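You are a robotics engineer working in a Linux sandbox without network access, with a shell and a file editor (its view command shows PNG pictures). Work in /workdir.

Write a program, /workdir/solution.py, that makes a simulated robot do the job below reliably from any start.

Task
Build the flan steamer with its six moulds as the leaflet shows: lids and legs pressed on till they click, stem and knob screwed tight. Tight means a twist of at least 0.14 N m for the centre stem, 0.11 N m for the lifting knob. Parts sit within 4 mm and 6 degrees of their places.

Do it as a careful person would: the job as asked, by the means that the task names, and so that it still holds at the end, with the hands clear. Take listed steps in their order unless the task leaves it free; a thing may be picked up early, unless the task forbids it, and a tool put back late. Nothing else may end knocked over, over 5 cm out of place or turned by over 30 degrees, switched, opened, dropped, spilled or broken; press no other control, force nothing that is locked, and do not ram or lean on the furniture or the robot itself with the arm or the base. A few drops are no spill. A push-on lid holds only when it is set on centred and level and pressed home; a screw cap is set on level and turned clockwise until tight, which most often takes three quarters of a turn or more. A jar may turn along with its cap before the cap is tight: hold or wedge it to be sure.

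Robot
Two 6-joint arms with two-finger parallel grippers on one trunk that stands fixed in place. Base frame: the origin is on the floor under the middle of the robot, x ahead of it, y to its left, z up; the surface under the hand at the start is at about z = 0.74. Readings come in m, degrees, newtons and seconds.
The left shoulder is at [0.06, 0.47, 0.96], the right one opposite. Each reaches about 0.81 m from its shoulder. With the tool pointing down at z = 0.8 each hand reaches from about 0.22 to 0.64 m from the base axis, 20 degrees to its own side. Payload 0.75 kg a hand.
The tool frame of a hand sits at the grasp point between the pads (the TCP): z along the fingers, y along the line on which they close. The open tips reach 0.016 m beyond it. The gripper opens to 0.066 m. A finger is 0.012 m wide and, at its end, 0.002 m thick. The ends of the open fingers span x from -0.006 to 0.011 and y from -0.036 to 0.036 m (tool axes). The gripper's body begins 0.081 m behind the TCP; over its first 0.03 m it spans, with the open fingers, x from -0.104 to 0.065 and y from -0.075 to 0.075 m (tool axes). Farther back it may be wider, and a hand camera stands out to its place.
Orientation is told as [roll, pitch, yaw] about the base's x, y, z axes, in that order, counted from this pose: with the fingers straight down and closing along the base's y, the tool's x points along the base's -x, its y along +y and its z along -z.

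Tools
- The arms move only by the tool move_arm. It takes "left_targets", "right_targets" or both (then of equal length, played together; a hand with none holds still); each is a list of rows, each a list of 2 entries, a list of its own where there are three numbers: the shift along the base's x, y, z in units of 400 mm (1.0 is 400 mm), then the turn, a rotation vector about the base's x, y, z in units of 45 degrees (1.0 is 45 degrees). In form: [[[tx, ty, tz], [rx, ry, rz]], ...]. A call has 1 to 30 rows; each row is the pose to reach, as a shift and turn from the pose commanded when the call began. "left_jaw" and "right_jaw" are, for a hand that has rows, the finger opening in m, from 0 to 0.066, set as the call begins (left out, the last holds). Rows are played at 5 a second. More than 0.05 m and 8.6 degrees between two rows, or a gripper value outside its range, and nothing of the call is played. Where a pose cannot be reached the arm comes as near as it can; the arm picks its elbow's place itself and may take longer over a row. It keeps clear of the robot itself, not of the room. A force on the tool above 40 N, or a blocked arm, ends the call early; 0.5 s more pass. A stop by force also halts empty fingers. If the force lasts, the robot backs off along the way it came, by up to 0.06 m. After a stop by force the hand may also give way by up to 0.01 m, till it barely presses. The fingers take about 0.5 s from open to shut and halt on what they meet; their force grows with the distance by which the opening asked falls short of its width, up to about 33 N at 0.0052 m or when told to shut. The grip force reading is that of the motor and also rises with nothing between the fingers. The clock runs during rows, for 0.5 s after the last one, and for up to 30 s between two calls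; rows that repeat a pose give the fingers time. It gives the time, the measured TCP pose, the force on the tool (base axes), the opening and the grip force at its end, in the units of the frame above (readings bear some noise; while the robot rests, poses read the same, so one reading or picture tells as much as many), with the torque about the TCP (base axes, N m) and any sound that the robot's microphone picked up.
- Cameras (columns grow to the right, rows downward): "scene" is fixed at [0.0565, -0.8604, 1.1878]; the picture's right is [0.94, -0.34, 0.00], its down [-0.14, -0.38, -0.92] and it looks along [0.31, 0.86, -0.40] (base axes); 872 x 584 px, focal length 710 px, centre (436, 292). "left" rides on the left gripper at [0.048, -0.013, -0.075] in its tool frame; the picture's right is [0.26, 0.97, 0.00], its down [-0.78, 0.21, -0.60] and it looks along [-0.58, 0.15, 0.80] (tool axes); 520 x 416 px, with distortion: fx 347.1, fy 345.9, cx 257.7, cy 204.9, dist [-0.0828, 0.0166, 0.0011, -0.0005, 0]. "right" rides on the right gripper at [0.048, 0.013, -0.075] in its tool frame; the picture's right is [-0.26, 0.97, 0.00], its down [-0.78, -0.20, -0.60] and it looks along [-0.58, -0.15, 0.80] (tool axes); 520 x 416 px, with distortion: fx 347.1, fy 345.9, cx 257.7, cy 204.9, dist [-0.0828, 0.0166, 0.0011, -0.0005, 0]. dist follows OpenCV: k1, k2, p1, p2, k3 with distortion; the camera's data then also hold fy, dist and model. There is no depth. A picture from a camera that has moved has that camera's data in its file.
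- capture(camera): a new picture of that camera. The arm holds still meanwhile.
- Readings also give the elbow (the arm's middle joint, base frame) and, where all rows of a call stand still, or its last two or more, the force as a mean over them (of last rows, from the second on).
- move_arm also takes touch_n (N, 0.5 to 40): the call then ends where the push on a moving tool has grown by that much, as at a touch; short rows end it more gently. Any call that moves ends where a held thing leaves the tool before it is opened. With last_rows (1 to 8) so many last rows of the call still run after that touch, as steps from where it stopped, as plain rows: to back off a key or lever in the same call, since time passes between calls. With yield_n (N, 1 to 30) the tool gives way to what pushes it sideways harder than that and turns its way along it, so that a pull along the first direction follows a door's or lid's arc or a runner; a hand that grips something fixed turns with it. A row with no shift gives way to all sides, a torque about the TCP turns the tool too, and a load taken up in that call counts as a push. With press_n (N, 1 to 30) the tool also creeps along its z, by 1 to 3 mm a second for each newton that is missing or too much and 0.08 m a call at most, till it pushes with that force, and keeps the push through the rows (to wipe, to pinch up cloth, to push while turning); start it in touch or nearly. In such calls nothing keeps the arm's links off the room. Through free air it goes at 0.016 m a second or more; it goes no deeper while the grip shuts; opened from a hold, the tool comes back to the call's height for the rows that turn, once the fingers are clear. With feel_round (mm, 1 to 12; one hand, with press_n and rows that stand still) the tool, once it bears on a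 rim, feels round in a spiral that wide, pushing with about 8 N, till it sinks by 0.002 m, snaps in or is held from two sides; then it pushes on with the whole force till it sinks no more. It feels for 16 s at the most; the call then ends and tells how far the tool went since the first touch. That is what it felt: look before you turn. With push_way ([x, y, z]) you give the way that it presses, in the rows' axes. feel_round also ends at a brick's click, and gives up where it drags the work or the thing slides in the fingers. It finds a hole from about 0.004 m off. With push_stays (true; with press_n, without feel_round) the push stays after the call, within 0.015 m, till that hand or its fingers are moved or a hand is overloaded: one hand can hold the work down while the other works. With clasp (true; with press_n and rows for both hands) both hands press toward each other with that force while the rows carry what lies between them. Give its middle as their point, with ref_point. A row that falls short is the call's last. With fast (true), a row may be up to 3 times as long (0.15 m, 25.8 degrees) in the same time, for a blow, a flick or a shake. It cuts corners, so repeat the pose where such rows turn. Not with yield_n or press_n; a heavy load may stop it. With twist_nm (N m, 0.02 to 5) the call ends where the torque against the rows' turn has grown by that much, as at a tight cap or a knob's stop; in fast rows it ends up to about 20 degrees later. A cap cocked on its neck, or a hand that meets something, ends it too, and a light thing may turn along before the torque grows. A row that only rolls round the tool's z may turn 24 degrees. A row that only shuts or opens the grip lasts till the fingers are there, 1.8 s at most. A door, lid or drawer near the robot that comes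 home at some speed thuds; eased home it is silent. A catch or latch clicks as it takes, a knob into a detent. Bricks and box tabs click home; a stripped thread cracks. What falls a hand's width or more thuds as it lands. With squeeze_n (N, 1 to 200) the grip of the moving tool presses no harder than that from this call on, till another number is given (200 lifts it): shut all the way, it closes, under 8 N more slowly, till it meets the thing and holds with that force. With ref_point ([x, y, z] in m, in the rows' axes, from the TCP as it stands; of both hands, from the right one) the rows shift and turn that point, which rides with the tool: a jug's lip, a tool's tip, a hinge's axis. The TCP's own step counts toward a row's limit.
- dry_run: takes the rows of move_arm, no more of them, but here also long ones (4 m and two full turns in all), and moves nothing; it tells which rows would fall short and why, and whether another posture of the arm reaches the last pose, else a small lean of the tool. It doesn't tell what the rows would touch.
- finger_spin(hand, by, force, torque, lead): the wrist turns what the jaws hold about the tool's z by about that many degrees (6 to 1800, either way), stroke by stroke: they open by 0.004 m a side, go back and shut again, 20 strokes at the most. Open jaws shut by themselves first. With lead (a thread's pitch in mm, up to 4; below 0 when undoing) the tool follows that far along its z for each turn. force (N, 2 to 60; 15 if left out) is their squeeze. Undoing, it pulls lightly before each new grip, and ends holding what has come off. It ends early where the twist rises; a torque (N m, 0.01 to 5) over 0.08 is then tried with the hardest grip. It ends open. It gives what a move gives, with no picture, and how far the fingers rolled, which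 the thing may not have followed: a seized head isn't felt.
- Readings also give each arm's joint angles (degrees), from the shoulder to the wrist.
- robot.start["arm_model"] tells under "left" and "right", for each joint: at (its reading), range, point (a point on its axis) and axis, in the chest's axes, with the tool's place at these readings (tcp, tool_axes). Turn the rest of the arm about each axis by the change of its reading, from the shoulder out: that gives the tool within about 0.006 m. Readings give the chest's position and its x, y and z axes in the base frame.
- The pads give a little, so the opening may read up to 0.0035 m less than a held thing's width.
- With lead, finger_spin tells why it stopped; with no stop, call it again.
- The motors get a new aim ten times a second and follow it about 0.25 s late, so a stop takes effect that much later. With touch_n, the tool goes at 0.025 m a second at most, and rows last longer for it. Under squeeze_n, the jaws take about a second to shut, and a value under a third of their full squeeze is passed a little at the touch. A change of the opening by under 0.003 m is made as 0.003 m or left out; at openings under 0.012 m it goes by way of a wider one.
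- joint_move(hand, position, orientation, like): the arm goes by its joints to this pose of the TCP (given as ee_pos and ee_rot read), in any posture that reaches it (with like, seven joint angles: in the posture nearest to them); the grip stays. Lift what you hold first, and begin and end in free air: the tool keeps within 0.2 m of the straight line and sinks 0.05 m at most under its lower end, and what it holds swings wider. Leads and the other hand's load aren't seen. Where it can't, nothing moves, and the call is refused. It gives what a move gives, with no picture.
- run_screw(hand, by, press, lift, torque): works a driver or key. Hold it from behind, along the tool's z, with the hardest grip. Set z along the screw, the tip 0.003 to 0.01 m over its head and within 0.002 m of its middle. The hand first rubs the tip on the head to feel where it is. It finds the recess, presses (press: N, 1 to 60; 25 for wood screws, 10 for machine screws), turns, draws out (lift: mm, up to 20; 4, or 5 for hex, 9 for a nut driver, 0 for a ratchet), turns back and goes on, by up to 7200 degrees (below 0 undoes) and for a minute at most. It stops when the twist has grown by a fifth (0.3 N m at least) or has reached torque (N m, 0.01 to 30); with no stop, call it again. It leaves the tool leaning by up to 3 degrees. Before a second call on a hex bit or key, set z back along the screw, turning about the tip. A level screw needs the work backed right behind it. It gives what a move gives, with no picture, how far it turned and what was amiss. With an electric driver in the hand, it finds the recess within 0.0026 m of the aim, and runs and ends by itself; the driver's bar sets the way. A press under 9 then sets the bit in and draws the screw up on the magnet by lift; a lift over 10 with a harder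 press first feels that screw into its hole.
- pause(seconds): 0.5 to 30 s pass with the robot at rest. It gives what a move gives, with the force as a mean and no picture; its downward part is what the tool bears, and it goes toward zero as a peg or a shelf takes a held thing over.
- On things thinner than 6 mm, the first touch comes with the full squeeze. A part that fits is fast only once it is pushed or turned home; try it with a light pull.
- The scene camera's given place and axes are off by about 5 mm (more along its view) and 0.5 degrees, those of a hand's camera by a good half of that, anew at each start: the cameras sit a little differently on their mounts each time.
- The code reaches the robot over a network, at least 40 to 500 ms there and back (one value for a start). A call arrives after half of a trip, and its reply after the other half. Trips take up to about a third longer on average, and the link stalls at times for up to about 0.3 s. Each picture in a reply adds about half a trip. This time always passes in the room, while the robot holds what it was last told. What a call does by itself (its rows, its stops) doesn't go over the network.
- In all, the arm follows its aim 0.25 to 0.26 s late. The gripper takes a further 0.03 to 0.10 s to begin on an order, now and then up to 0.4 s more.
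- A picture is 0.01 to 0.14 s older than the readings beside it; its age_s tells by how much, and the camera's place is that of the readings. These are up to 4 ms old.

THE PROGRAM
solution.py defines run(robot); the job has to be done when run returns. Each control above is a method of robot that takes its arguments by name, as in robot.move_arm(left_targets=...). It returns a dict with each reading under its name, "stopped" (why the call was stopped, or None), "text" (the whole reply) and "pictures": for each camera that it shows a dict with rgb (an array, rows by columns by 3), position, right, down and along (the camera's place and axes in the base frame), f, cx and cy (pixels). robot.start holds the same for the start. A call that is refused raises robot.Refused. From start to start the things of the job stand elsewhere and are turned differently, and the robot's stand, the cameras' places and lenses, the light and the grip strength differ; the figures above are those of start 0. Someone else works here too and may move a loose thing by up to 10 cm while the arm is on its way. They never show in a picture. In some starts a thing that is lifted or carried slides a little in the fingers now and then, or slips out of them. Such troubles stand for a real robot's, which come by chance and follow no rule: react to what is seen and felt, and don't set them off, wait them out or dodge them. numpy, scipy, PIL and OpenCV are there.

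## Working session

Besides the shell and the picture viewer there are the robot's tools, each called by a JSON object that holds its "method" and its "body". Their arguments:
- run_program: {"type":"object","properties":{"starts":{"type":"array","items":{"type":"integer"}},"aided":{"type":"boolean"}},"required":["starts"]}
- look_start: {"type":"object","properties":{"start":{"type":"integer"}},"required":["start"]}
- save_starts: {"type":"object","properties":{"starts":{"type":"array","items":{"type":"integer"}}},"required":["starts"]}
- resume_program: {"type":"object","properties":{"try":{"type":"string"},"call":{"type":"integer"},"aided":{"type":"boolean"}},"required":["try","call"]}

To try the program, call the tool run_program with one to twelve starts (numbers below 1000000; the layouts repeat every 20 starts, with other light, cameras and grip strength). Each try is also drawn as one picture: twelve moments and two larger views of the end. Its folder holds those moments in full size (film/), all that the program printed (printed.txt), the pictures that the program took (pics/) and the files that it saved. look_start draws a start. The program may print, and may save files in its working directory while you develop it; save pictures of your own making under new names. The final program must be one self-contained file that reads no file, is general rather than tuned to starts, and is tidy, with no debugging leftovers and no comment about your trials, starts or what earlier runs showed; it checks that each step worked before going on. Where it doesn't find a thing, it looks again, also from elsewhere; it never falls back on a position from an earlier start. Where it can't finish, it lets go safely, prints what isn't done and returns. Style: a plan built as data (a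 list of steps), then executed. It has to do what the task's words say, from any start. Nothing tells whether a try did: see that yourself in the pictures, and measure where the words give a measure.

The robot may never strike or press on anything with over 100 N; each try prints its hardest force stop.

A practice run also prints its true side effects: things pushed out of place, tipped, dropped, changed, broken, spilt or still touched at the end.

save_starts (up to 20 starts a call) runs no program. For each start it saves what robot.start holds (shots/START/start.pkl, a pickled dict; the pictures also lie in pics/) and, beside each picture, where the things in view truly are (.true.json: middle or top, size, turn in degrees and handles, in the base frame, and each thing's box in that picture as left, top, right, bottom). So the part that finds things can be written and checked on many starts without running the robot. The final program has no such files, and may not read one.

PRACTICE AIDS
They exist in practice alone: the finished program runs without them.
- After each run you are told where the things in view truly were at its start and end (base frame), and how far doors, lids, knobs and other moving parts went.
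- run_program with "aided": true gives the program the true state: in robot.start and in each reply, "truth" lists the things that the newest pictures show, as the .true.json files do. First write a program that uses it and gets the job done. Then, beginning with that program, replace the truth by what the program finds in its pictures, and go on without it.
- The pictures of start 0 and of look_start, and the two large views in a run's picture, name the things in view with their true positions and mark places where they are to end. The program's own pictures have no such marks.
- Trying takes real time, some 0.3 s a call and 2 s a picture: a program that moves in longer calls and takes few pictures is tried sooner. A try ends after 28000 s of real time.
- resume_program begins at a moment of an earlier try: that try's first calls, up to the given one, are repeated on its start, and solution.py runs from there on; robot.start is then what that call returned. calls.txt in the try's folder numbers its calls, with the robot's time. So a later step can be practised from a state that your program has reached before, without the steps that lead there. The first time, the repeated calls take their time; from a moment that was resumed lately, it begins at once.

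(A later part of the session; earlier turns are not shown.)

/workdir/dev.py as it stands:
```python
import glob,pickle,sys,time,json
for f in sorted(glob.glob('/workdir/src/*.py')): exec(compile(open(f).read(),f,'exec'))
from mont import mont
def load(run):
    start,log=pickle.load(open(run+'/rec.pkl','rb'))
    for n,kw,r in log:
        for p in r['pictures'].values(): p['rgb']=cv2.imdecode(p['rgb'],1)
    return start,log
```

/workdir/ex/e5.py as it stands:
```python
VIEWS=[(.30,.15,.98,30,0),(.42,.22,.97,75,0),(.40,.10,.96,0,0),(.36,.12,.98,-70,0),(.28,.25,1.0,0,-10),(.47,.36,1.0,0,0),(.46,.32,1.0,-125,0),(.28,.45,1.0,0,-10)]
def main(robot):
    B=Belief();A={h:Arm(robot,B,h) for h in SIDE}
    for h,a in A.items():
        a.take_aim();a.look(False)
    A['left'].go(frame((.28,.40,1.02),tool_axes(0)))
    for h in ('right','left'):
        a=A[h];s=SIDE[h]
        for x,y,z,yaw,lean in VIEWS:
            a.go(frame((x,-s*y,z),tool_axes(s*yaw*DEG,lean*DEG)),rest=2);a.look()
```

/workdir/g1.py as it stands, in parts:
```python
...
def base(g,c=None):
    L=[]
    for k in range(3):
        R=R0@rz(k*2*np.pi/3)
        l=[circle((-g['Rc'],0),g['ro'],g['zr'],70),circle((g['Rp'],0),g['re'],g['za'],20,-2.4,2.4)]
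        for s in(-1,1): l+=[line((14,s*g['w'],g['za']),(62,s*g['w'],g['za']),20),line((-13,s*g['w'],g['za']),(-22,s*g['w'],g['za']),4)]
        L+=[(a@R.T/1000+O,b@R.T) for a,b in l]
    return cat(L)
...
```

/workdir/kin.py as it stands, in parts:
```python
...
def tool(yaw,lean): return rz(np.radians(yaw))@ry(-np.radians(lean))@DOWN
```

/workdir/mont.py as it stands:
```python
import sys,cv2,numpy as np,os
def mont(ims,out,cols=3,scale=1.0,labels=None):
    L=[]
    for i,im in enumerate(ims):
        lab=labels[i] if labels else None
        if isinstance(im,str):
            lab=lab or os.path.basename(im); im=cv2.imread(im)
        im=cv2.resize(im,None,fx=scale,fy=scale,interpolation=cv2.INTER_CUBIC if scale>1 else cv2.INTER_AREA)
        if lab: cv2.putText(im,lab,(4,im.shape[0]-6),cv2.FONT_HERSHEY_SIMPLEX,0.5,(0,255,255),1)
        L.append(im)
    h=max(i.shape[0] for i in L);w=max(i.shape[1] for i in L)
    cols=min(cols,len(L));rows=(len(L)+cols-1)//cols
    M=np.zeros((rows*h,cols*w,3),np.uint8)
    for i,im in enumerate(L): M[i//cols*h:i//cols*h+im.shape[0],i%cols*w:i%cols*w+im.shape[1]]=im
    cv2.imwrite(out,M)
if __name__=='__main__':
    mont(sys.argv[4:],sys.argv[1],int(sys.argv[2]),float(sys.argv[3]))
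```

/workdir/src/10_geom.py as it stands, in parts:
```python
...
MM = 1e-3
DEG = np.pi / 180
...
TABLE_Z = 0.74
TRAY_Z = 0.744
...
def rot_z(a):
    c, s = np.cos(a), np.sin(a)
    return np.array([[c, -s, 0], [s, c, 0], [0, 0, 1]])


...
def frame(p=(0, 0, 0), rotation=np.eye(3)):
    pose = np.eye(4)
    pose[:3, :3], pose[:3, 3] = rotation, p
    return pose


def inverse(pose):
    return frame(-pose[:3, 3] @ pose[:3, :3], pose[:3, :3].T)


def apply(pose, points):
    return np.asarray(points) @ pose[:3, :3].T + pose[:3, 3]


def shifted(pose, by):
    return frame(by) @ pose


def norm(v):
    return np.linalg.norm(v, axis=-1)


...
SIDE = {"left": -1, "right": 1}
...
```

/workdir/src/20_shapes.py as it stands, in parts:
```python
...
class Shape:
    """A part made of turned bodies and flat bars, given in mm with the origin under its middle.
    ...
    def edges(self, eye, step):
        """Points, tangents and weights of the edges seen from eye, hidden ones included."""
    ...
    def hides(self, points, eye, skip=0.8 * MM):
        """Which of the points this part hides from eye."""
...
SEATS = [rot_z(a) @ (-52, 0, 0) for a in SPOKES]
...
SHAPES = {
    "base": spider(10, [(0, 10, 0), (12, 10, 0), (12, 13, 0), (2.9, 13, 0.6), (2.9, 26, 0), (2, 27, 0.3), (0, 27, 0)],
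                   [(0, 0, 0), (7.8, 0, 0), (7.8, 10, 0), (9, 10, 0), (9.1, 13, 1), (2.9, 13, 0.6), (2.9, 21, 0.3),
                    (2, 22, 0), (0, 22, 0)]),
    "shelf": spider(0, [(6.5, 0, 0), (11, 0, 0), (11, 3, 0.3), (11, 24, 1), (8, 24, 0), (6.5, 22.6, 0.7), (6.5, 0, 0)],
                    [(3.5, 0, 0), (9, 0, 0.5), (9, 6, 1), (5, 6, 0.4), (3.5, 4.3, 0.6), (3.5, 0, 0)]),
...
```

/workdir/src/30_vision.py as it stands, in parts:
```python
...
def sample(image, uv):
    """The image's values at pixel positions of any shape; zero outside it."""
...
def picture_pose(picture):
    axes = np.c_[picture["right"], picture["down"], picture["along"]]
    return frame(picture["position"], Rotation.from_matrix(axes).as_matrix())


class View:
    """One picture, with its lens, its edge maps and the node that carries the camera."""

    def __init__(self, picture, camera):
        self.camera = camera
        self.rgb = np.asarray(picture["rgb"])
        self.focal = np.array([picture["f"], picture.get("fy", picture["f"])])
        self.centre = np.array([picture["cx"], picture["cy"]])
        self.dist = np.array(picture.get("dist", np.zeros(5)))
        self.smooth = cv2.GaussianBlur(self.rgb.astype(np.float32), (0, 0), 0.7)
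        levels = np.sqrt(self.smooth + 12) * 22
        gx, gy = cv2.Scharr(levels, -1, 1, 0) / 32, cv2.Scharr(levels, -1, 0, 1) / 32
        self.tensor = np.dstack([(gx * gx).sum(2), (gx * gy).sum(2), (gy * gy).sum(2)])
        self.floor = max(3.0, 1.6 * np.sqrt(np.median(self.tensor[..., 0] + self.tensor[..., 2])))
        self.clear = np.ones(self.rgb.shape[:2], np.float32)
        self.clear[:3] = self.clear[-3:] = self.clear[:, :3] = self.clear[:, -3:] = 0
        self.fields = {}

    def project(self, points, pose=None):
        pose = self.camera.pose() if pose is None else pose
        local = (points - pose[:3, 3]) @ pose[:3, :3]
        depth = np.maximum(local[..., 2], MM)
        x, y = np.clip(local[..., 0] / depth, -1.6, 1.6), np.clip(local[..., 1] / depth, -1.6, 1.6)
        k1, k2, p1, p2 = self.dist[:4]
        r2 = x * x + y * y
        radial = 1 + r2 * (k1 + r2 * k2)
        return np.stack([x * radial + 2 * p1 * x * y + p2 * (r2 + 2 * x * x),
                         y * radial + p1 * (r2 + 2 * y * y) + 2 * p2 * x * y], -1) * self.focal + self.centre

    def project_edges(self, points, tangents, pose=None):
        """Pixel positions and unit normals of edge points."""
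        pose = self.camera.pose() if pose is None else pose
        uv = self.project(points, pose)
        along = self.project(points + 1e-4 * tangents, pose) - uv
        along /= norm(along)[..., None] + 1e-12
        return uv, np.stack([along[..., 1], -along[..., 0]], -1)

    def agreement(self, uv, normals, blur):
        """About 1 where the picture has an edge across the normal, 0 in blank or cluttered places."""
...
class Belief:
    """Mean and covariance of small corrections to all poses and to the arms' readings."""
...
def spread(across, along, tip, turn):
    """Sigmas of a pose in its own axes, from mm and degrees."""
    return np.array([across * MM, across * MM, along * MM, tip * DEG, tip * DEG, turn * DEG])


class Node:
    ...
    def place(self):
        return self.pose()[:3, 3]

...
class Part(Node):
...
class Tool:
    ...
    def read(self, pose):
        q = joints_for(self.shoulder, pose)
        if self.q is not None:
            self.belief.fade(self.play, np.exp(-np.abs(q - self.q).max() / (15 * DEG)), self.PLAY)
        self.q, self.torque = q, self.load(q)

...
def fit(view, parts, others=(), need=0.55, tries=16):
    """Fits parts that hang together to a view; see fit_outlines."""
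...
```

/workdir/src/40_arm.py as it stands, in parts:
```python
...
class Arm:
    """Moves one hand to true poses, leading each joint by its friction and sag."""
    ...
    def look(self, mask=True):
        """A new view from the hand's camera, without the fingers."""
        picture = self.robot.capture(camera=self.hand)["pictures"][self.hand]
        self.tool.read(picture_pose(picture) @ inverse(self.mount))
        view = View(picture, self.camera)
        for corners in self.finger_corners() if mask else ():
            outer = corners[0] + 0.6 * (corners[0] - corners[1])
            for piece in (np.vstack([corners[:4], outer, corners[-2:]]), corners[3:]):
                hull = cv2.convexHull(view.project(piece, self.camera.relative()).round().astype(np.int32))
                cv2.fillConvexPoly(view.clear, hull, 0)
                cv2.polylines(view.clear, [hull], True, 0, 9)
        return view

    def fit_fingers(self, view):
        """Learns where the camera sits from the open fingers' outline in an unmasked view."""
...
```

{"method": "run_program", "body": {"starts": [0,2,3,4,8,9,17,18], "aided": true}}

```text
start 0: the program ran to its end; ended at 66 s after 37 calls; force stops 0; side effects: none; picture: runs/012_start0/film.png
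truly, at the start (base frame, m): steamer base middle [0.423, -0.04, 0.753], turned -102.0 degrees; pudding mould middle [0.644, 0.351, 0.761], turned 42.0 degrees; pudding mould middle [0.475, 0.245, 0.765], turned -90.0 degrees; pudding mould middle [0.475, 0.155, 0.765], turned -90.0 degrees; pudding mould middle [0.342, 0.427, 0.761], turned 44.0 degrees; pudding mould middle [0.375, 0.245, 0.765], turned -90.0 degrees; pudding mould middle [0.375, 0.155, 0.765], turned -90.0 degrees; steamer shelf middle [0.453, -0.261, 0.756], turned -90.0 degrees; mould lid middle [0.298, 0.337, 0.755], turned -13.0 degrees; mould lid middle [0.273, 0.245, 0.755], turned -90.0 degrees; mould lid middle [0.273, 0.153, 0.755], turned -90.0 degrees; mould lid middle [0.286, -0.22, 0.755], turned -90.0 degrees; mould lid middle [0.287, -0.312, 0.755], turned -90.0 degrees; mould lid middle [0.287, -0.404, 0.755], turned -90.0 degrees; shelf leg middle [0.509, -0.379, 0.782], turned -90.0 degrees; shelf leg middle [0.475, -0.423, 0.782], turned -90.0 degrees
truly, at the end (base frame, m): steamer base middle [0.423, -0.04, 0.753], turned -102.0 degrees; pudding mould middle [0.644, 0.351, 0.761], turned 42.0 degrees; pudding mould middle [0.475, 0.245, 0.765], turned -90.0 degrees; pudding mould middle [0.475, 0.155, 0.765], turned -90.0 degrees; pudding mould middle [0.342, 0.427, 0.761], turned 44.0 degrees; pudding mould middle [0.375, 0.245, 0.765], turned -90.0 degrees; pudding mould middle [0.375, 0.155, 0.765], turned -90.0 degrees; steamer shelf middle [0.453, -0.261, 0.756], turned -90.0 degrees; mould lid middle [0.298, 0.337, 0.755], turned -13.0 degrees; mould lid middle [0.273, 0.245, 0.755], turned -90.0 degrees; mould lid middle [0.273, 0.153, 0.755], turned -90.0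 degrees; mould lid middle [0.286, -0.22, 0.755], turned -90.0 degrees; mould lid middle [0.287, -0.312, 0.755], turned -90.0 degrees; mould lid middle [0.287, -0.404, 0.755], turned -90.0 degrees; shelf leg middle [0.509, -0.379, 0.782], turned -90.0 degrees; shelf leg middle [0.475, -0.423, 0.782], turned -90.0 degrees

start 2: the program ran to its end; ended at 61 s after 37 calls; force stops 0; side effects: none; picture: runs/012_start2/film.png
truly, at the start (base frame, m): steamer base middle [0.539, -0.091, 0.753], turned -109.0 degrees; pudding mould middle [0.551, 0.288, 0.765], turned -10.0 degrees; pudding mould middle [0.721, 0.143, 0.761], turned -73.0 degrees; pudding mould middle [0.575, 0.105, 0.765], turned -90.0 degrees; pudding mould middle [0.488, 0.375, 0.761], turned -39.0 degrees; pudding mould middle [0.363, 0.367, 0.761], turned -173.0 degrees; pudding mould middle [0.492, 0.098, 0.765], turned 28.0 degrees; steamer shelf middle [0.539, -0.305, 0.756], turned -90.0 degrees; mould lid middle [0.36, 0.202, 0.755], turned -131.0 degrees; mould lid middle [0.529, 0.196, 0.755], turned 31.0 degrees; mould lid middle [0.373, 0.103, 0.755], turned -90.0 degrees; mould lid middle [0.373, -0.263, 0.755], turned -90.0 degrees; mould lid middle [0.365, -0.346, 0.755], turned -73.0 degrees; mould lid middle [0.379, -0.534, 0.751], turned 88.0 degrees; shelf leg middle [0.595, -0.423, 0.782], turned -90.0 degrees; shelf leg middle [0.56, -0.467, 0.782], turned -90.0 degrees
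truly, at the end (base frame, m): steamer base middle [0.539, -0.091, 0.753], turned -109.0 degrees; pudding mould middle [0.551, 0.288, 0.765], turned -10.0 degrees; pudding mould middle [0.721, 0.143, 0.761], turned -73.0 degrees; pudding mould middle [0.575, 0.105, 0.765], turned -90.0 degrees; pudding mould middle [0.488, 0.375, 0.761], turned -39.0 degrees; pudding mould middle [0.363, 0.367, 0.761], turned -173.0 degrees; pudding mould middle [0.492, 0.098, 0.765], turned 28.0 degrees; steamer shelf middle [0.539, -0.305, 0.756], turned -90.0 degrees; mould lid middle [0.36, 0.202, 0.755], turned -131.0 degrees; mould lid middle [0.529, 0.196, 0.755], turned 31.0 degrees; mould lid middle [0.373, 0.103, 0.755], turned -90.0 degrees; mould lid middle [0.373, -0.263, 0.755], turned -90.0 degrees; mould lid middle [0.365, -0.346, 0.755], turned -73.0 degrees; mould lid middle [0.379, -0.534, 0.751], turned 88.0 degrees; shelf leg middle [0.595, -0.423, 0.782], turned -90.0 degrees; shelf leg middle [0.525, -0.423, 0.782], turned -90.0 degrees

start 3: the program ran to its end; ended at 61 s after 37 calls; force stops 0; side effects: none; picture: runs/012_start3/film.png
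truly, at the start (base frame, m): steamer base middle [0.498, -0.126, 0.753], turned -118.0 degrees; pudding mould middle [0.554, 0.223, 0.765], turned -114.0 degrees; pudding mould middle [0.669, 0.143, 0.761], turned 153.0 degrees; pudding mould middle [0.575, 0.055, 0.765], turned -90.0 degrees; pudding mould middle [0.475, 0.235, 0.765], turned -90.0 degrees; pudding mould middle [0.503, 0.126, 0.765], turned 173.0 degrees; pudding mould middle [0.475, 0.055, 0.765], turned -90.0 degrees; steamer shelf middle [0.553, -0.342, 0.756], turned 89.0 degrees; mould lid middle [0.414, 0.15, 0.755], turned 102.0 degrees; mould lid middle [0.457, 0.327, 0.751], turned 122.0 degrees; mould lid middle [0.373, 0.053, 0.755], turned -90.0 degrees; mould lid middle [0.373, -0.313, 0.755], turned -90.0 degrees; mould lid middle [0.373, -0.405, 0.755], turned -90.0 degrees; mould lid middle [0.35, -0.499, 0.755], turned -27.0 degrees; shelf leg middle [0.595, -0.473, 0.782], turned -90.0 degrees; shelf leg middle [0.56, -0.517, 0.782], turned -90.0 degrees
truly, at the end (base frame, m): steamer base middle [0.498, -0.126, 0.753], turned -118.0 degrees; pudding mould middle [0.554, 0.223, 0.765], turned -114.0 degrees; pudding mould middle [0.669, 0.143, 0.761], turned 153.0 degrees; pudding mould middle [0.575, 0.055, 0.765], turned -90.0 degrees; pudding mould middle [0.475, 0.235, 0.765], turned -90.0 degrees; pudding mould middle [0.503, 0.126, 0.765], turned 173.0 degrees; pudding mould middle [0.475, 0.055, 0.765], turned -90.0 degrees; steamer shelf middle [0.553, -0.342, 0.756], turned 89.0 degrees; mould lid middle [0.414, 0.15, 0.755], turned 102.0 degrees; mould lid middle [0.457, 0.327, 0.751], turned 122.0 degrees; mould lid middle [0.373, 0.053, 0.755], turned -90.0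 degrees; mould lid middle [0.373, -0.313, 0.755], turned -90.0 degrees; mould lid middle [0.373, -0.405, 0.755], turned -90.0 degrees; mould lid middle [0.35, -0.499, 0.755], turned -27.0 degrees; shelf leg middle [0.595, -0.473, 0.782], turned -90.0 degrees; shelf leg middle [0.56, -0.517, 0.782], turned -90.0 degrees

start 4: the program ran to its end; ended at 58 s after 37 calls; force stops 0; side effects: none; picture: runs/012_start4/film.png
truly, at the start (base frame, m): steamer base middle [0.492, 0.008, 0.753], turned -90.0 degrees; pudding mould middle [0.753, 0.375, 0.761], turned -146.0 degrees; pudding mould middle [0.575, 0.295, 0.765], turned -90.0 degrees; pudding mould middle [0.592, 0.198, 0.765], turned -180.0 degrees; pudding mould middle [0.499, 0.376, 0.765], turned 93.0 degrees; pudding mould middle [0.364, 0.377, 0.765], turned 178.0 degrees; pudding mould middle [0.472, 0.186, 0.765], turned 110.0 degrees; steamer shelf middle [0.539, -0.205, 0.756], turned -90.0 degrees; mould lid middle [0.342, 0.473, 0.751], turned -62.0 degrees; mould lid middle [0.429, 0.291, 0.755], turned 75.0 degrees; mould lid middle [0.373, 0.203, 0.755], turned -90.0 degrees; mould lid middle [0.373, -0.163, 0.755], turned -90.0 degrees; mould lid middle [0.373, -0.255, 0.755], turned -90.0 degrees; mould lid middle [0.405, -0.356, 0.755], turned -142.0 degrees; shelf leg middle [0.595, -0.323, 0.782], turned -90.0 degrees; shelf leg middle [0.56, -0.367, 0.782], turned -90.0 degrees
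truly, at the end (base frame, m): steamer base middle [0.492, 0.008, 0.753], turned -90.0 degrees; pudding mould middle [0.753, 0.375, 0.761], turned -146.0 degrees; pudding mould middle [0.575, 0.295, 0.765], turned -90.0 degrees; pudding mould middle [0.592, 0.198, 0.765], turned -180.0 degrees; pudding mould middle [0.499, 0.376, 0.765], turned 93.0 degrees; pudding mould middle [0.364, 0.377, 0.765], turned 178.0 degrees; pudding mould middle [0.472, 0.186, 0.765], turned 110.0 degrees; steamer shelf middle [0.539, -0.205, 0.756], turned -90.0 degrees; mould lid middle [0.342, 0.473, 0.751], turned -62.0 degrees; mould lid middle [0.429, 0.291, 0.755], turned 75.0 degrees; mould lid middle [0.373, 0.203, 0.755], turned -90.0 degrees; mould lid middle [0.373, -0.163, 0.755], turned -90.0 degrees; mould lid middle [0.373, -0.255, 0.755], turned -90.0 degrees; mould lid middle [0.405, -0.356, 0.755], turned -142.0 degrees; shelf leg middle [0.595, -0.323, 0.782], turned -90.0 degrees; shelf leg middle [0.56, -0.367, 0.782], turned -90.0 degrees

start 8: the program ran to its end; ended at 57 s after 37 calls; force stops 0; side effects: none; picture: runs/012_start8/film.png
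truly, at the start (base frame, m): steamer base middle [0.516, 0.094, 0.753], turned -86.0 degrees; pudding mould middle [0.598, 0.426, 0.765], turned -160.0 degrees; pudding mould middle [0.663, 0.334, 0.761], turned 100.0 degrees; pudding mould middle [0.604, 0.248, 0.765], turned -19.0 degrees; pudding mould middle [0.512, 0.358, 0.765], turned 37.0 degrees; pudding mould middle [0.43, 0.518, 0.761], turned -91.0 degrees; pudding mould middle [0.449, 0.227, 0.765], turned 11.0 degrees; steamer shelf middle [0.54, -0.155, 0.756], turned -90.0 degrees; mould lid middle [0.373, 0.437, 0.755], turned -90.0 degrees; mould lid middle [0.414, 0.355, 0.755], turned 12.0 degrees; mould lid middle [0.373, 0.253, 0.755], turned -90.0 degrees; mould lid middle [0.373, -0.113, 0.755], turned -90.0 degrees; mould lid middle [0.373, -0.205, 0.755], turned -90.0 degrees; mould lid middle [0.369, -0.383, 0.751], turned 103.0 degrees; shelf leg middle [0.595, -0.273, 0.782], turned -90.0 degrees; shelf leg middle [0.56, -0.317, 0.782], turned -90.0 degrees
truly, at the end (base frame, m): steamer base middle [0.516, 0.094, 0.753], turned -86.0 degrees; pudding mould middle [0.598, 0.426, 0.765], turned -160.0 degrees; pudding mould middle [0.663, 0.334, 0.761], turned 100.0 degrees; pudding mould middle [0.604, 0.248, 0.765], turned -19.0 degrees; pudding mould middle [0.512, 0.358, 0.765], turned 37.0 degrees; pudding mould middle [0.43, 0.518, 0.761], turned -91.0 degrees; pudding mould middle [0.449, 0.227, 0.765], turned 11.0 degrees; steamer shelf middle [0.54, -0.155, 0.756], turned -90.0 degrees; mould lid middle [0.373, 0.437, 0.755], turned -90.0 degrees; mould lid middle [0.414, 0.355, 0.755], turned 12.0 degrees; mould lid middle [0.373, 0.253, 0.755], turned -90.0 degrees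; mould lid middle [0.373, -0.113, 0.755], turned -90.0 degrees; mould lid middle [0.373, -0.205, 0.755], turned -90.0 degrees; mould lid middle [0.369, -0.383, 0.751], turned 103.0 degrees; shelf leg middle [0.595, -0.273, 0.782], turned -90.0 degrees; shelf leg middle [0.56, -0.317, 0.782], turned -90.0 degrees

start 9: the program ran to its end; ended at 58 s after 37 calls; force stops 0; side effects: none; picture: runs/012_start9/film.png
truly, at the start (base frame, m): steamer base middle [0.45, -0.028, 0.753], turned -114.0 degrees; pudding mould middle [0.53, 0.358, 0.765], turned -172.0 degrees; pudding mould middle [0.712, 0.222, 0.761], turned -180.0 degrees; pudding mould middle [0.532, 0.252, 0.765], turned -94.0 degrees; pudding mould middle [0.316, 0.42, 0.761], turned 104.0 degrees; pudding mould middle [0.453, 0.222, 0.765], turned 87.0 degrees; pudding mould middle [0.457, 0.124, 0.765], turned -65.0 degrees; steamer shelf middle [0.489, -0.255, 0.756], turned -90.0 degrees; mould lid middle [0.418, 0.321, 0.755], turned 11.0 degrees; mould lid middle [0.312, 0.242, 0.755], turned -90.0 degrees; mould lid middle [0.312, 0.15, 0.755], turned -90.0 degrees; mould lid middle [0.323, -0.213, 0.755], turned -90.0 degrees; mould lid middle [0.291, -0.484, 0.751], turned -88.0 degrees; mould lid middle [0.317, -0.299, 0.755], turned -154.0 degrees; shelf leg middle [0.545, -0.373, 0.782], turned -90.0 degrees; shelf leg middle [0.51, -0.417, 0.782], turned -90.0 degrees
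truly, at the end (base frame, m): steamer base middle [0.45, -0.028, 0.753], turned -114.0 degrees; pudding mould middle [0.53, 0.358, 0.765], turned -172.0 degrees; pudding mould middle [0.712, 0.222, 0.761], turned -180.0 degrees; pudding mould middle [0.532, 0.252, 0.765], turned -94.0 degrees; pudding mould middle [0.316, 0.42, 0.761], turned 104.0 degrees; pudding mould middle [0.453, 0.222, 0.765], turned 87.0 degrees; pudding mould middle [0.457, 0.124, 0.765], turned -65.0 degrees; steamer shelf middle [0.489, -0.255, 0.756], turned -90.0 degrees; mould lid middle [0.418, 0.321, 0.755], turned 11.0 degrees; mould lid middle [0.312, 0.242, 0.755], turned -90.0 degrees; mould lid middle [0.312, 0.15, 0.755], turned -90.0 degrees; mould lid middle [0.323, -0.213, 0.755], turned -90.0 degrees; mould lid middle [0.291, -0.484, 0.751], turned -88.0 degrees; mould lid middle [0.317, -0.299, 0.755], turned -154.0 degrees; shelf leg middle [0.545, -0.373, 0.782], turned -90.0 degrees; shelf leg middle [0.51, -0.417, 0.782], turned -90.0 degrees

start 17: the program ran to its end; ended at 58 s after 37 calls; force stops 0; side effects: none; picture: runs/012_start17/film.png
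truly, at the start (base frame, m): steamer base middle [0.508, 0.052, 0.753], turned -101.0 degrees; pudding mould middle [0.699, 0.422, 0.761], turned -97.0 degrees; pudding mould middle [0.697, 0.339, 0.761], turned 0.0 degrees; pudding mould middle [0.588, 0.256, 0.765], turned 15.0 degrees; pudding mould middle [0.325, 0.524, 0.761], turned -105.0 degrees; pudding mould middle [0.456, 0.343, 0.765], turned -89.0 degrees; pudding mould middle [0.457, 0.253, 0.765], turned -89.0 degrees; steamer shelf middle [0.54, -0.155, 0.756], turned -90.0 degrees; mould lid middle [0.341, 0.387, 0.755], turned -98.0 degrees; mould lid middle [0.487, 0.433, 0.755], turned 120.0 degrees; mould lid middle [0.355, 0.25, 0.755], turned -89.0 degrees; mould lid middle [0.389, -0.118, 0.755], turned 75.0 degrees; mould lid middle [0.389, -0.208, 0.755], turned -178.0 degrees; mould lid middle [0.373, -0.297, 0.755], turned -90.0 degrees; shelf leg middle [0.595, -0.273, 0.782], turned -90.0 degrees; shelf leg middle [0.56, -0.317, 0.782], turned -90.0 degrees
truly, at the end (base frame, m): steamer base middle [0.508, 0.052, 0.753], turned -101.0 degrees; pudding mould middle [0.699, 0.422, 0.761], turned -97.0 degrees; pudding mould middle [0.697, 0.339, 0.761], turned 0.0 degrees; pudding mould middle [0.588, 0.256, 0.765], turned 15.0 degrees; pudding mould middle [0.325, 0.524, 0.761], turned -105.0 degrees; pudding mould middle [0.456, 0.343, 0.765], turned -89.0 degrees; steamer shelf middle [0.54, -0.155, 0.756], turned -90.0 degrees; mould lid middle [0.341, 0.387, 0.755], turned -98.0 degrees; mould lid middle [0.487, 0.433, 0.755], turned 120.0 degrees; mould lid middle [0.355, 0.25, 0.755], turned -89.0 degrees; mould lid middle [0.389, -0.118, 0.755], turned 75.0 degrees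; mould lid middle [0.389, -0.208, 0.755], turned -178.0 degrees; mould lid middle [0.373, -0.297, 0.755], turned -90.0 degrees; shelf leg middle [0.595, -0.273, 0.782], turned -90.0 degrees; shelf leg middle [0.56, -0.317, 0.782], turned -90.0 degrees; shelf leg middle [0.525, -0.273, 0.782], turned -90.0 degrees

start 18: the program ran to its end; ended at 64 s after 37 calls; force stops 0; side effects: none; picture: runs/012_start18/film.png
truly, at the start (base frame, m): steamer base middle [0.575, 0.071, 0.753], turned -106.0 degrees; pudding mould middle [0.598, 0.444, 0.765], turned 109.0 degrees; pudding mould middle [0.792, 0.36, 0.761], turned -170.0 degrees; pudding mould middle [0.611, 0.25, 0.765], turned -92.0 degrees; pudding mould middle [0.497, 0.46, 0.765], turned 15.0 degrees; pudding mould middle [0.514, 0.342, 0.765], turned -92.0 degrees; pudding mould middle [0.524, 0.238, 0.765], turned 82.0 degrees; steamer shelf middle [0.589, -0.155, 0.756], turned -90.0 degrees; mould lid middle [0.415, 0.437, 0.755], turned -92.0 degrees; mould lid middle [0.412, 0.345, 0.755], turned -92.0 degrees; mould lid middle [0.409, 0.253, 0.755], turned -92.0 degrees; mould lid middle [0.423, -0.113, 0.755], turned -90.0 degrees; mould lid middle [0.423, -0.205, 0.755], turned -90.0 degrees; mould lid middle [0.405, -0.287, 0.755], turned -173.0 degrees; shelf leg middle [0.645, -0.273, 0.782], turned -90.0 degrees; shelf leg middle [0.61, -0.317, 0.782], turned -90.0 degrees
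truly, at the end (base frame, m): steamer base middle [0.575, 0.071, 0.753], turned -106.0 degrees; pudding mould middle [0.598, 0.444, 0.765], turned 109.0 degrees; pudding mould middle [0.792, 0.36, 0.761], turned -170.0 degrees; pudding mould middle [0.611, 0.25, 0.765], turned -92.0 degrees; pudding mould middle [0.497, 0.46, 0.765], turned 15.0 degrees; pudding mould middle [0.514, 0.342, 0.765], turned -92.0 degrees; pudding mould middle [0.524, 0.238, 0.765], turned 82.0 degrees; steamer shelf middle [0.589, -0.155, 0.756], turned -90.0 degrees; mould lid middle [0.415, 0.437, 0.755], turned -92.0 degrees; mould lid middle [0.412, 0.345, 0.755], turned -92.0 degrees; mould lid middle [0.409, 0.253, 0.755], turned -92.0 degrees; mould lid middle [0.423, -0.113, 0.755], turned -90.0 degrees; mould lid middle [0.423, -0.205, 0.755], turned -90.0 degrees; mould lid middle [0.405, -0.287, 0.755], turned -173.0 degrees; shelf leg middle [0.645, -0.273, 0.782], turned -90.0 degrees; shelf leg middle [0.61, -0.317, 0.782], turned -90.0 degrees
```

```bash
cd /workdir; rm -rf runs/011*; python - <<'E'
from dev import *
S,L=load('runs/012_start3')
mont([p['rgb'][::-1,::-1,::-1].copy() for n,k,r in L for p in r['pictures'].values()][2:],'tmp/m.png',4,.75)
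E
```

```text
(no output)
```

View /workdir/tmp/m.png

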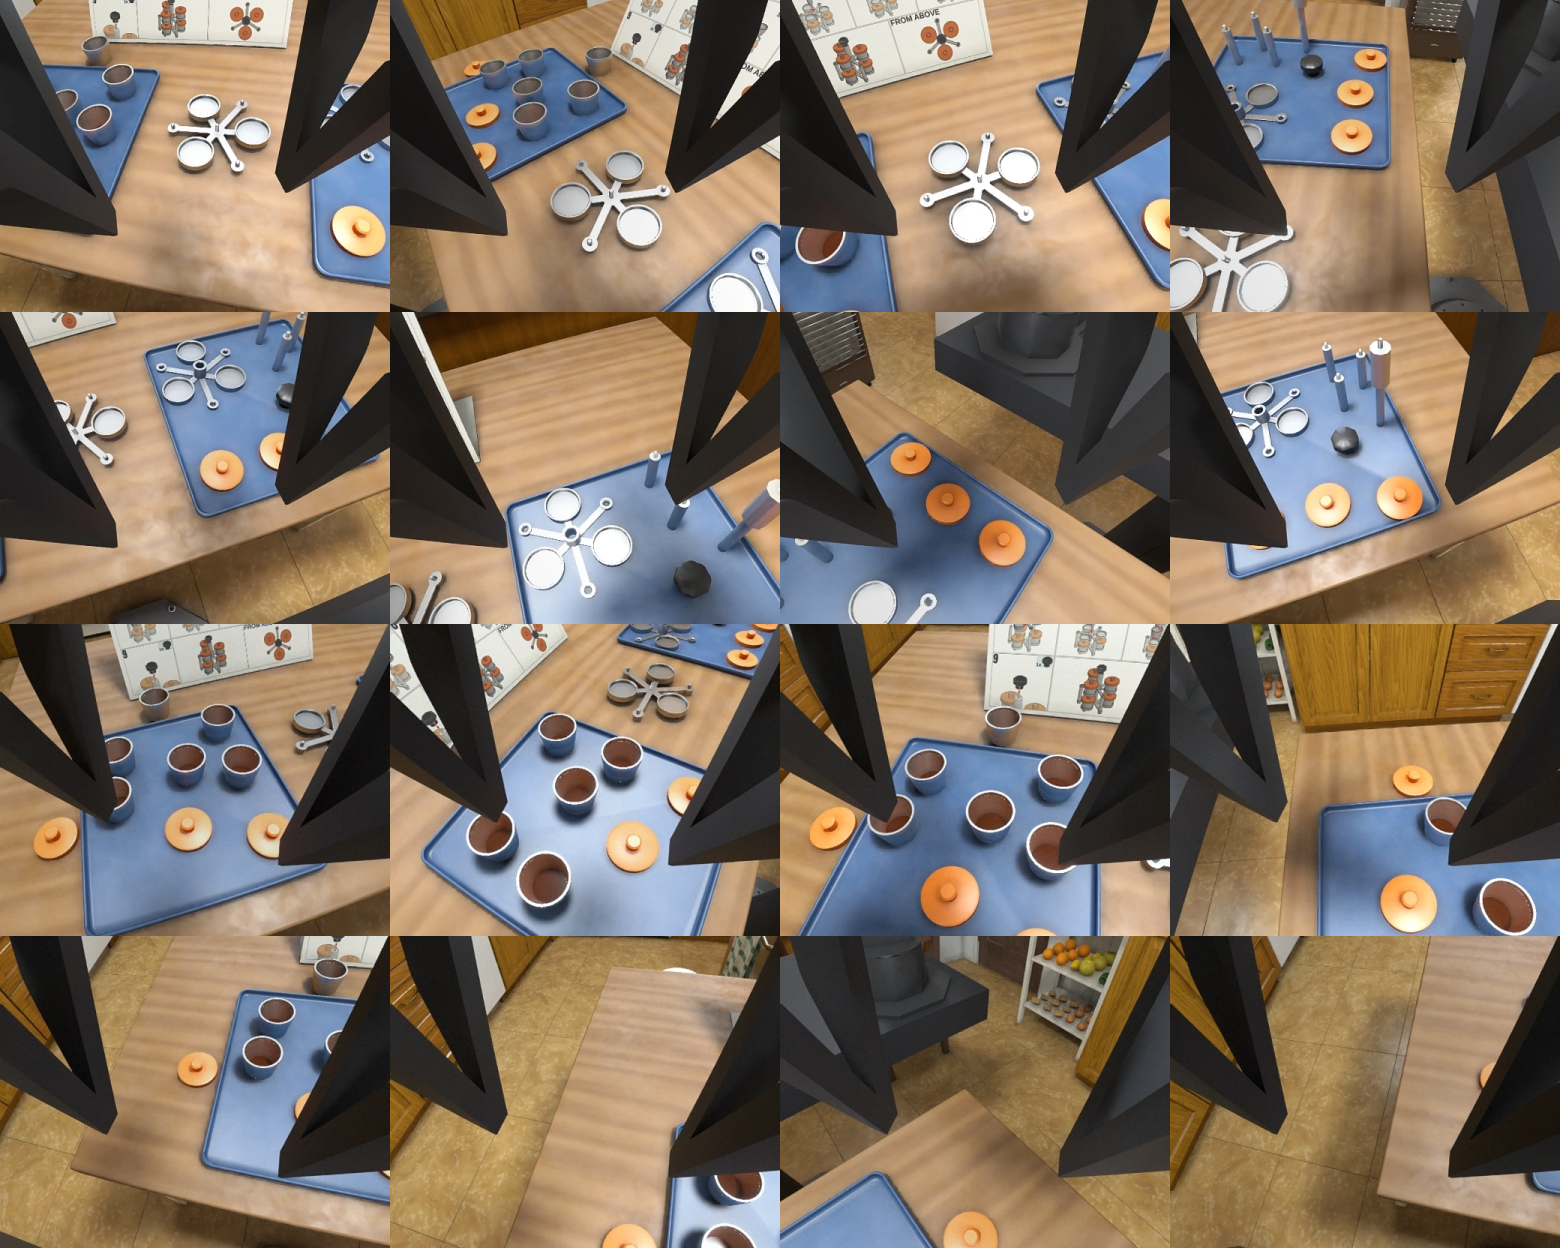

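```bash
cd /workdir
cat > src/35_finding.py <<'E'


# ---------------------------------------------------------------- finding parts on the table

GRID = 2 * MM
CELL = 20
MAP = np.stack(np.meshgrid(0.16 + GRID * np.arange(19 * CELL), -0.72 + GRID * np.arange(36 * CELL), [TRAY_Z - MM],
                           indexing="ij"), -1)[:, :, 0]
SEAT = Shape([(0, 0, [(0, 7, 0), (26, 7, 0.4), (26.1, 17, 1), (24, 17, 0), (23, 16, 0.4), (23, 10.6, 0.7), (0, 10.6, 0)])])


def evidence(view, shape, area, rest=np.eye(4)):
    """For each place of the map within area: how much of the shape's outline there lies on edges,
    and how much of it is in view. rest is how the shape lies on that place."""
    camera = view.camera.pose()
    eye = camera[:3, 3]
    result = np.zeros((2, *MAP.shape[:2]), np.float32)
    for i, j in itertools.product(range(0, MAP.shape[0], CELL), range(0, MAP.shape[1], CELL)):
        cell = np.s_[i:i + CELL, j:j + CELL]
        middle = MAP[cell].mean((0, 1))
        scale = view.focal[0] / norm(middle - eye)
        if not area[cell].any() or scale < 550 or (middle - eye) @ camera[:3, 2] < 0.6 * norm(middle - eye):
            continue
        pose = shifted(rest, middle)
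        local_eye = apply(inverse(pose), eye)
        points, tangents, weights = shape.edges(local_eye, max(4 / scale, 3 * MM))
        seen = ~shape.hides(points, local_eye)
        points, weights = apply(pose, points[seen]), weights[seen] / weights[seen].sum()
        uv, normals = view.project_edges(points, tangents[seen] @ pose[:3, :3].T, camera)
        slopes = (view.project(points + MM * np.eye(3)[:2, None], camera) - uv) / MM
        uv = (uv + np.tensordot((MAP[cell] - middle)[..., :2], slopes, 1)).astype(np.float32)
        blur = np.clip(round(1.5 * scale * GRID) / 2, 1.5, 3.0)
        result[(0, *cell)] = view.agreement(uv, normals, blur) @ weights
        result[(1, *cell)] = sample(view.clear, uv) @ weights
    return result


def score_map(views, shape, area, rest=np.eye(4)):
    """How well the views together show the shape at each place: about 0.6 where it is, 0.2 elsewhere."""
    matched = seen = 0
    for view in views:
        maps = evidence(view.recalled(), shape, area, rest)
        matched, seen = matched + cv2.dilate(maps[0], np.ones((3, 3), np.uint8)), seen + maps[1]
    return area * matched / (seen + 0.3)


def spider_map(seats):
    """From the score of single seats, the best score of three round each place, and their turn."""
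    seats = cv2.dilate(seats, np.ones((3, 3), np.uint8))
    turns = np.arange(-60, 60, 3) * DEG
    scores = np.array([sum(np.roll(seats, -np.round((rot_z(turn) @ seat)[:2] * MM / GRID).astype(int), (0, 1))
                           for seat in SEATS) / 3 for turn in turns])
    return scores.max(0), turns[scores.argmax(0)]


def peaks(scores, count, apart):
    """The map's best places, as (score, index), no two of them nearer than apart."""
    scores, found = cv2.GaussianBlur(scores.astype(np.float32), (0, 0), 0.8), []
    for _ in range(count):
        index = np.unravel_index(scores.argmax(), scores.shape)
        found.append((scores[index], index))
        scores[norm(MAP - MAP[index]) < apart] = 0
    return found
E
python - <<'E'
s=open('/workdir/src/30_vision.py').read()
s=s.replace('''    def __init__(self, picture, camera):
        self.camera = camera
''','''    def __init__(self, picture, camera):
        self.camera = camera
        self.reading = picture_pose(picture) @ inverse(camera.local)
''').replace('''    def project(self, points, pose=None):''','''    def recalled(self):
        """Sets the arm's reading to the one that it had for this picture."""
        self.camera.parent.read(self.reading)
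        return self

    def project(self, points, pose=None):''')
open('/workdir/src/30_vision.py','w').write(s)
s=open('/workdir/src/40_arm.py').read()
s=s.replace('''        self.tool.read(picture_pose(picture) @ inverse(self.mount))
        view = View(picture, self.camera)
''','''        view = View(picture, self.camera).recalled()
''')
open('/workdir/src/40_arm.py','w').write(s)
E
cat >> dev.py <<'E'
def truth(s):
    T={};K={'steamer base':'base','pudding mould':'mould','mould lid':'lid','steamer shelf':'shelf','shelf leg':'leg'}
    for f in glob.glob('/workdir/shots/%d/pics/*.true.json'%(s%20)):
        for t in json.load(open(f))['things']: T[tuple(t['centre'])]=(K.get(t['name'],t['name']),np.array(t['centre']),t['yaw'])
    T=list(T.values());l=max([t[1] for t in T if t[0]=='leg'],key=lambda p:p[0])
    return T+[('leg',l+(-.07,0,0),0),('stem',l+(-.12,-.045,0),0)]
class Replay:
    def __init__(s,run): s.start,s.log=load(run);s.pics={h:[r for n,k,r in s.log if n=='capture' and k['camera']==h] for h in SIDE}
    def capture(s,camera): return s.pics[camera].pop(0)
E
cat > f1.py <<'E'
from dev import *
def go(n):
    R=Replay('runs/012_start%d'%n);B=Belief();A={h:Arm(R,B,h) for h in SIDE};T=truth(n);t0=time.time();out='start %d '%n
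    for a in A.values(): out+=' f%.2f'%a.fit_fingers(a.look(False))
    V=[A[h].look() for h in ('right','left') for k in range(8)]
    area=(np.abs(MAP[...,1])<.3)
    sc,tu=spider_map(score_map(V[:1],SEAT,area));pk=peaks(sc,3,.05)
    out+=' '+str([('%.2f'%s,(MAP[i][:2]*1000).round()) for s,i in pk])+' true %s\n'%(T[0][1][:2]*1000)
    i=pk[0][1];base=Part(B,'base',frame((*MAP[i][:2],TABLE_Z),rot_z(tu[i])),spread(25,.3,.05,5))
    out+=' fits '+' '.join('%.2f'%(fit(v.recalled(),[base],tries=60) or 0) for v in V)+' err %s\n'%((base.place()-T[0][1])[:2]*1000)
    every=np.ones(MAP.shape[:2],bool)
    for k,N in (('lid',6),('mould',6),('knob',1),('stem',1),('leg',3),('seat',6)):
        m=score_map(V,SHAPES.get(k,SEAT),every);out+=' %s:'%k
        if k=='seat': m=spider_map(m)[0];N=2
        for s,i in peaks(m,N+3,.025):
            t=min(T,key=lambda t:norm(t[1][:2]-MAP[i][:2]));d=norm(t[1][:2]-MAP[i][:2])*1000
            out+=' %.2f(%s%s%.0f)'%(s,'' if t[0]==k or d>90 else t[0][:2],'',d)
        out+='\n'
    return out+' %.0fs'%(time.time()-t0)
if __name__=='__main__':
    from multiprocessing import Pool
    for o in Pool(2).imap(go,[int(x) for x in sys.argv[1:]]): print(o)
E
OMP_NUM_THREADS=1 python f1.py 0 2 3 4 8 9 17 18
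```

```text
start 0  f0.98 f0.99 [('0.40', array([406., -26.])), ('0.34', array([ 434., -244.])), ('0.29', array([456., -38.]))] true [423. -40.]
 fits 0.84 0.72 0.89 0.89 0.00 0.00 0.00 0.00 0.80 0.71 0.84 0.00 0.00 0.00 0.00 0.00 err [-4.01  0.65]
 lid: 0.65(4) 0.62(5) 0.61(6) 0.59(5) 0.59(4) 0.58(4) 0.38(mo7) 0.35(ba61) 0.35(mo4)
 mould: 0.56(5) 0.56(5) 0.55(5) 0.55(5) 0.54(8) 0.48(5) 0.21(li9) 0.20(li14) 0.20(li19)
 knob: 0.44(st67) 0.29(mo6) 0.29(mo18) 0.28(mo4)
 stem: 0.34(2) 0.25(91) 0.20(153) 0.20(212)
 leg: 0.31(3) 0.28(93) 0.27(4) 0.23(200) 0.22(334) 0.21(226)
 seat: 0.47(ba5) 0.45(sh8) 0.34(ba49) 0.33(ba54) 0.32(ba56)
 29s
start 2  f0.97 f0.96 [('0.37', array([508., -90.])), ('0.29', array([676., 114.])), ('0.29', array([562., 108.]))] true [539. -91.]
 fits 0.83 0.78 0.86 0.90 0.83 0.00 0.00 0.00 0.75 0.68 0.84 0.00 0.00 0.00 0.00 0.00 err [-1.8  -4.49]
 lid: 0.60(3) 0.59(7) 0.58(6) 0.56(4) 0.55(4) 0.47(5) 0.35(mo4) 0.32(mo3) 0.31(ba53)
 mould: 0.55(4) 0.55(5) 0.54(6) 0.52(5) 0.50(11) 0.49(6) 0.24(354) 0.21(li13) 0.19(li19)
 knob: 0.29(ba53) 0.28(le76) 0.28(sh63) 0.27(mo5)
 stem: 0.37(6) 0.26(150) 0.24(125) 0.24(222)
 leg: 0.34(7) 0.32(174) 0.31(194) 0.29(216) 0.28(152) 0.27(7)
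 seat: 0.48(ba6) 0.43(sh9) 0.35(ba58) 0.34(ba48) 0.32(ba50)
 29s
start 3  f0.95 f0.95 [('0.38', array([ 522., -124.])), ('0.33', array([ 774., -118.])), ('0.30', array([748., -74.]))] true [ 498. -126.]
 fits 0.81 0.85 0.88 0.88 0.84 0.82 0.00 0.00 0.76 0.72 0.00 0.00 0.00 0.00 0.00 0.00 err [-3.55 10.55]
 lid: 0.56(10) 0.54(7) 0.54(9) 0.54(10) 0.50(7) 0.43(11) 0.34(mo18) 0.33(39) 0.31(ba63)
 mould: 0.54(10) 0.54(12) 0.52(11) 0.51(12) 0.50(11) 0.40(17) 0.30(321) 0.28(li42) 0.24(li30)
 knob: 0.39(st76) 0.32(344) 0.30(sh72) 0.29(li53)
 stem: 0.39(10) 0.25(325) 0.23(126) 0.23(112)
 leg: 0.37(129) 0.34(9) 0.30(9) 0.29(11) 0.25(108) 0.25(li63)
 seat: 0.49(ba13) 0.46(sh14) 0.34(ba63) 0.33(ba50) 0.33(ba44)
 28s
start 4  f0.72 f0.97 [('0.52', array([644., 182.])), ('0.49', array([686., 212.])), ('0.48', array([598., 202.]))] true [492.   8.]
 fits 0.20 0.19 0.00 0.00 0.00 0.00 0.00 0.00 0.18 0.16 0.16 0.10 0.22 0.22 0.00 0.00 err [152. 174.]
 lid: 0.40(17) 0.39(10) 0.37(14) 0.37(9) 0.32(9) 0.29(ba52) 0.26(15) 0.25(mo9) 0.24(mo8)
 mould: 0.45(7) 0.32(4) 0.31(12) 0.28(7) 0.26(292) 0.22(8) 0.22(li20) 0.19(15) 0.19(49)
 knob: 0.25(mo8) 0.25(mo23) 0.24(sh71) 0.23(mo9)
 stem: 0.26(175) 0.21(287) 0.21(203) 0.20(169)
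 leg: 0.47(175) 0.23(392) 0.22(9) 0.21(186) 0.21(326) 0.21(134)
 seat: 0.32(ba7) 0.29(sh11) 0.25(ba50) 0.24(ba62) 0.21(sh43)
 31s
start 8  f0.96 f0.98 [('0.41', array([588., 216.])), ('0.40', array([634., 188.])), ('0.37', array([ 532., -180.]))] true [516.  94.]
 fits 0.28 0.22 0.00 0.00 0.00 0.00 0.00 0.00 0.27 0.21 0.17 0.00 0.18 0.17 0.00 0.17 err [ 72. 122.]
 lid: 0.43(15) 0.40(17) 0.37(14) 0.29(mo19) 0.29(19) 0.25(15) 0.25(mo34) 0.24(28) 0.23(sh52)
 mould: 0.28(16) 0.28(18) 0.24(26) 0.20(35) 0.20(255) 0.20(338) 0.19(li7) 0.19(li21) 0.19(20)
 knob: 0.34(st69) 0.25(mo2) 0.25(sh68) 0.25(mo11)
 stem: 0.22(465) 0.22(24) 0.22(122) 0.21(126)
 leg: 0.28(138) 0.26(114) 0.25(li33) 0.23(130) 0.23(465) 0.23(109)
 seat: 0.34(sh22) 0.25(le59) 0.23(sh50) 0.22(sh42) 0.22(ba8)
 31s
start 9  f0.96 f0.96 [('0.40', array([454., -24.])), ('0.28', array([ 774., -124.])), ('0.28', array([412., -56.]))] true [450. -28.]
 fits 0.79 0.74 0.87 0.91 0.00 0.00 0.00 0.00 0.83 0.72 0.90 0.00 0.00 0.00 0.00 0.00 err [-1.52  0.23]
 lid: 0.63(3) 0.61(3) 0.58(3) 0.56(2) 0.55(3) 0.50(4) 0.35(ba61) 0.34(mo4) 0.29(mo8)
 mould: 0.54(2) 0.54(3) 0.52(3) 0.51(2) 0.50(8) 0.47(2) 0.24(li10) 0.22(217) 0.19(li12)
 knob: 0.27(mo9) 0.26(ba44) 0.26(sh43) 0.26(sh62)
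 stem: 0.38(4) 0.22(li43) 0.20(330) 0.19(111)
 leg: 0.33(3) 0.29(1) 0.27(2) 0.27(li65) 0.27(109) 0.25(li43)
 seat: 0.47(ba2) 0.45(sh5) 0.35(ba53) 0.33(ba54) 0.32(sh53)
 27s
start 17  f0.96 f0.95 [('0.34', array([514.,  34.])), ('0.33', array([ 512., -174.])), ('0.26', array([476.,  -4.]))] true [508.  52.]
 fits 0.70 0.69 0.81 0.00 0.00 0.00 0.00 0.00 0.77 0.79 0.88 0.88 0.78 0.00 0.00 0.00 err [ 2.95 -2.27]
 lid: 0.60(3) 0.58(3) 0.58(4) 0.57(4) 0.56(4) 0.52(4) 0.34(mo5) 0.31(mo5) 0.30(ba49)
 mould: 0.56(4) 0.55(2) 0.53(3) 0.50(4) 0.48(4) 0.46(7) 0.32(255) 0.22(li15) 0.21(li8)
 knob: 0.33(li81) 0.27(mo22) 0.27(mo21) 0.26(mo24)
 stem: 0.33(2) 0.22(170) 0.22(117) 0.20(132)
 leg: 0.32(3) 0.30(3) 0.27(6) 0.23(139) 0.22(129) 0.22(171)
 seat: 0.46(ba3) 0.40(sh5) 0.34(ba48) 0.33(ba54) 0.31(ba56)
 29s
start 18  f0.97 f0.95 [('0.31', array([548.,  34.])), ('0.30', array([ 556., -178.])), ('0.28', array([774., -96.]))] true [575.  71.]
 fits 0.75 0.67 0.81 0.00 0.00 0.00 0.00 0.00 0.75 0.81 0.85 0.87 0.64 0.00 0.00 0.00 err [-0.06  6.39]
 lid: 0.62(6) 0.61(4) 0.60(6) 0.56(10) 0.55(6) 0.54(8) 0.31(ba53) 0.31(mo15) 0.29(mo11)
 mould: 0.54(7) 0.54(9) 0.54(9) 0.52(12) 0.50(11) 0.42(16) 0.21(li9) 0.21(li17) 0.21(160)
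 knob: 0.43(st87) 0.28(mo24) 0.28(ba63) 0.27(mo26)
 stem: 0.39(11) 0.28(205) 0.28(214) 0.22(168)
 leg: 0.35(205) 0.33(9) 0.28(10) 0.28(214) 0.24(10) 0.23(st12)
 seat: 0.45(ba5) 0.42(sh8) 0.33(ba58) 0.32(ba50) 0.30(ba48)
 28s
```

```bash
cd /workdir; cat > f2.py <<'E'
from dev import *
def calib(n):
    R=Replay('runs/012_start%d'%n);B=Belief();A={h:Arm(R,B,h) for h in SIDE};T=truth(n)
    for a in A.values(): a.fit_fingers(a.look(False))
    V=[A[h].look() for h in ('right','left') for k in range(8)]
    base=Part(B,'base',frame((*T[0][1][:2],TABLE_Z),rot_z((T[0][2]+90)*DEG)),spread(3,.3,.05,2))
    for v in V: fit(v.recalled(),[base],tries=60)
    return B,A,V,T
def go(n):
    B,A,V,T=calib(n);C=[]
    for v in V:
        v.recalled();uv=v.project(MAP);c=sample(v.smooth,uv);c[(sample(v.clear,uv)<.99)|((MAP-v.camera.place())@v.camera.pose()[:3,2]<.6*norm(MAP-v.camera.place()))]=np.nan;C.append(c)
    return np.nan_to_num(np.nanmedian(C,0)).astype(np.uint8)[::-1,::-1,::-1].copy()
if __name__=='__main__':
    from multiprocessing import Pool
    N=[0,2,3,4,8,9,17,18];mont(Pool(2).map(go,N),'tmp/m.png',2,1,[str(n) for n in N])
E
OMP_NUM_THREADS=1 python -W ignore f2.py
```

```text
(no output)
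```

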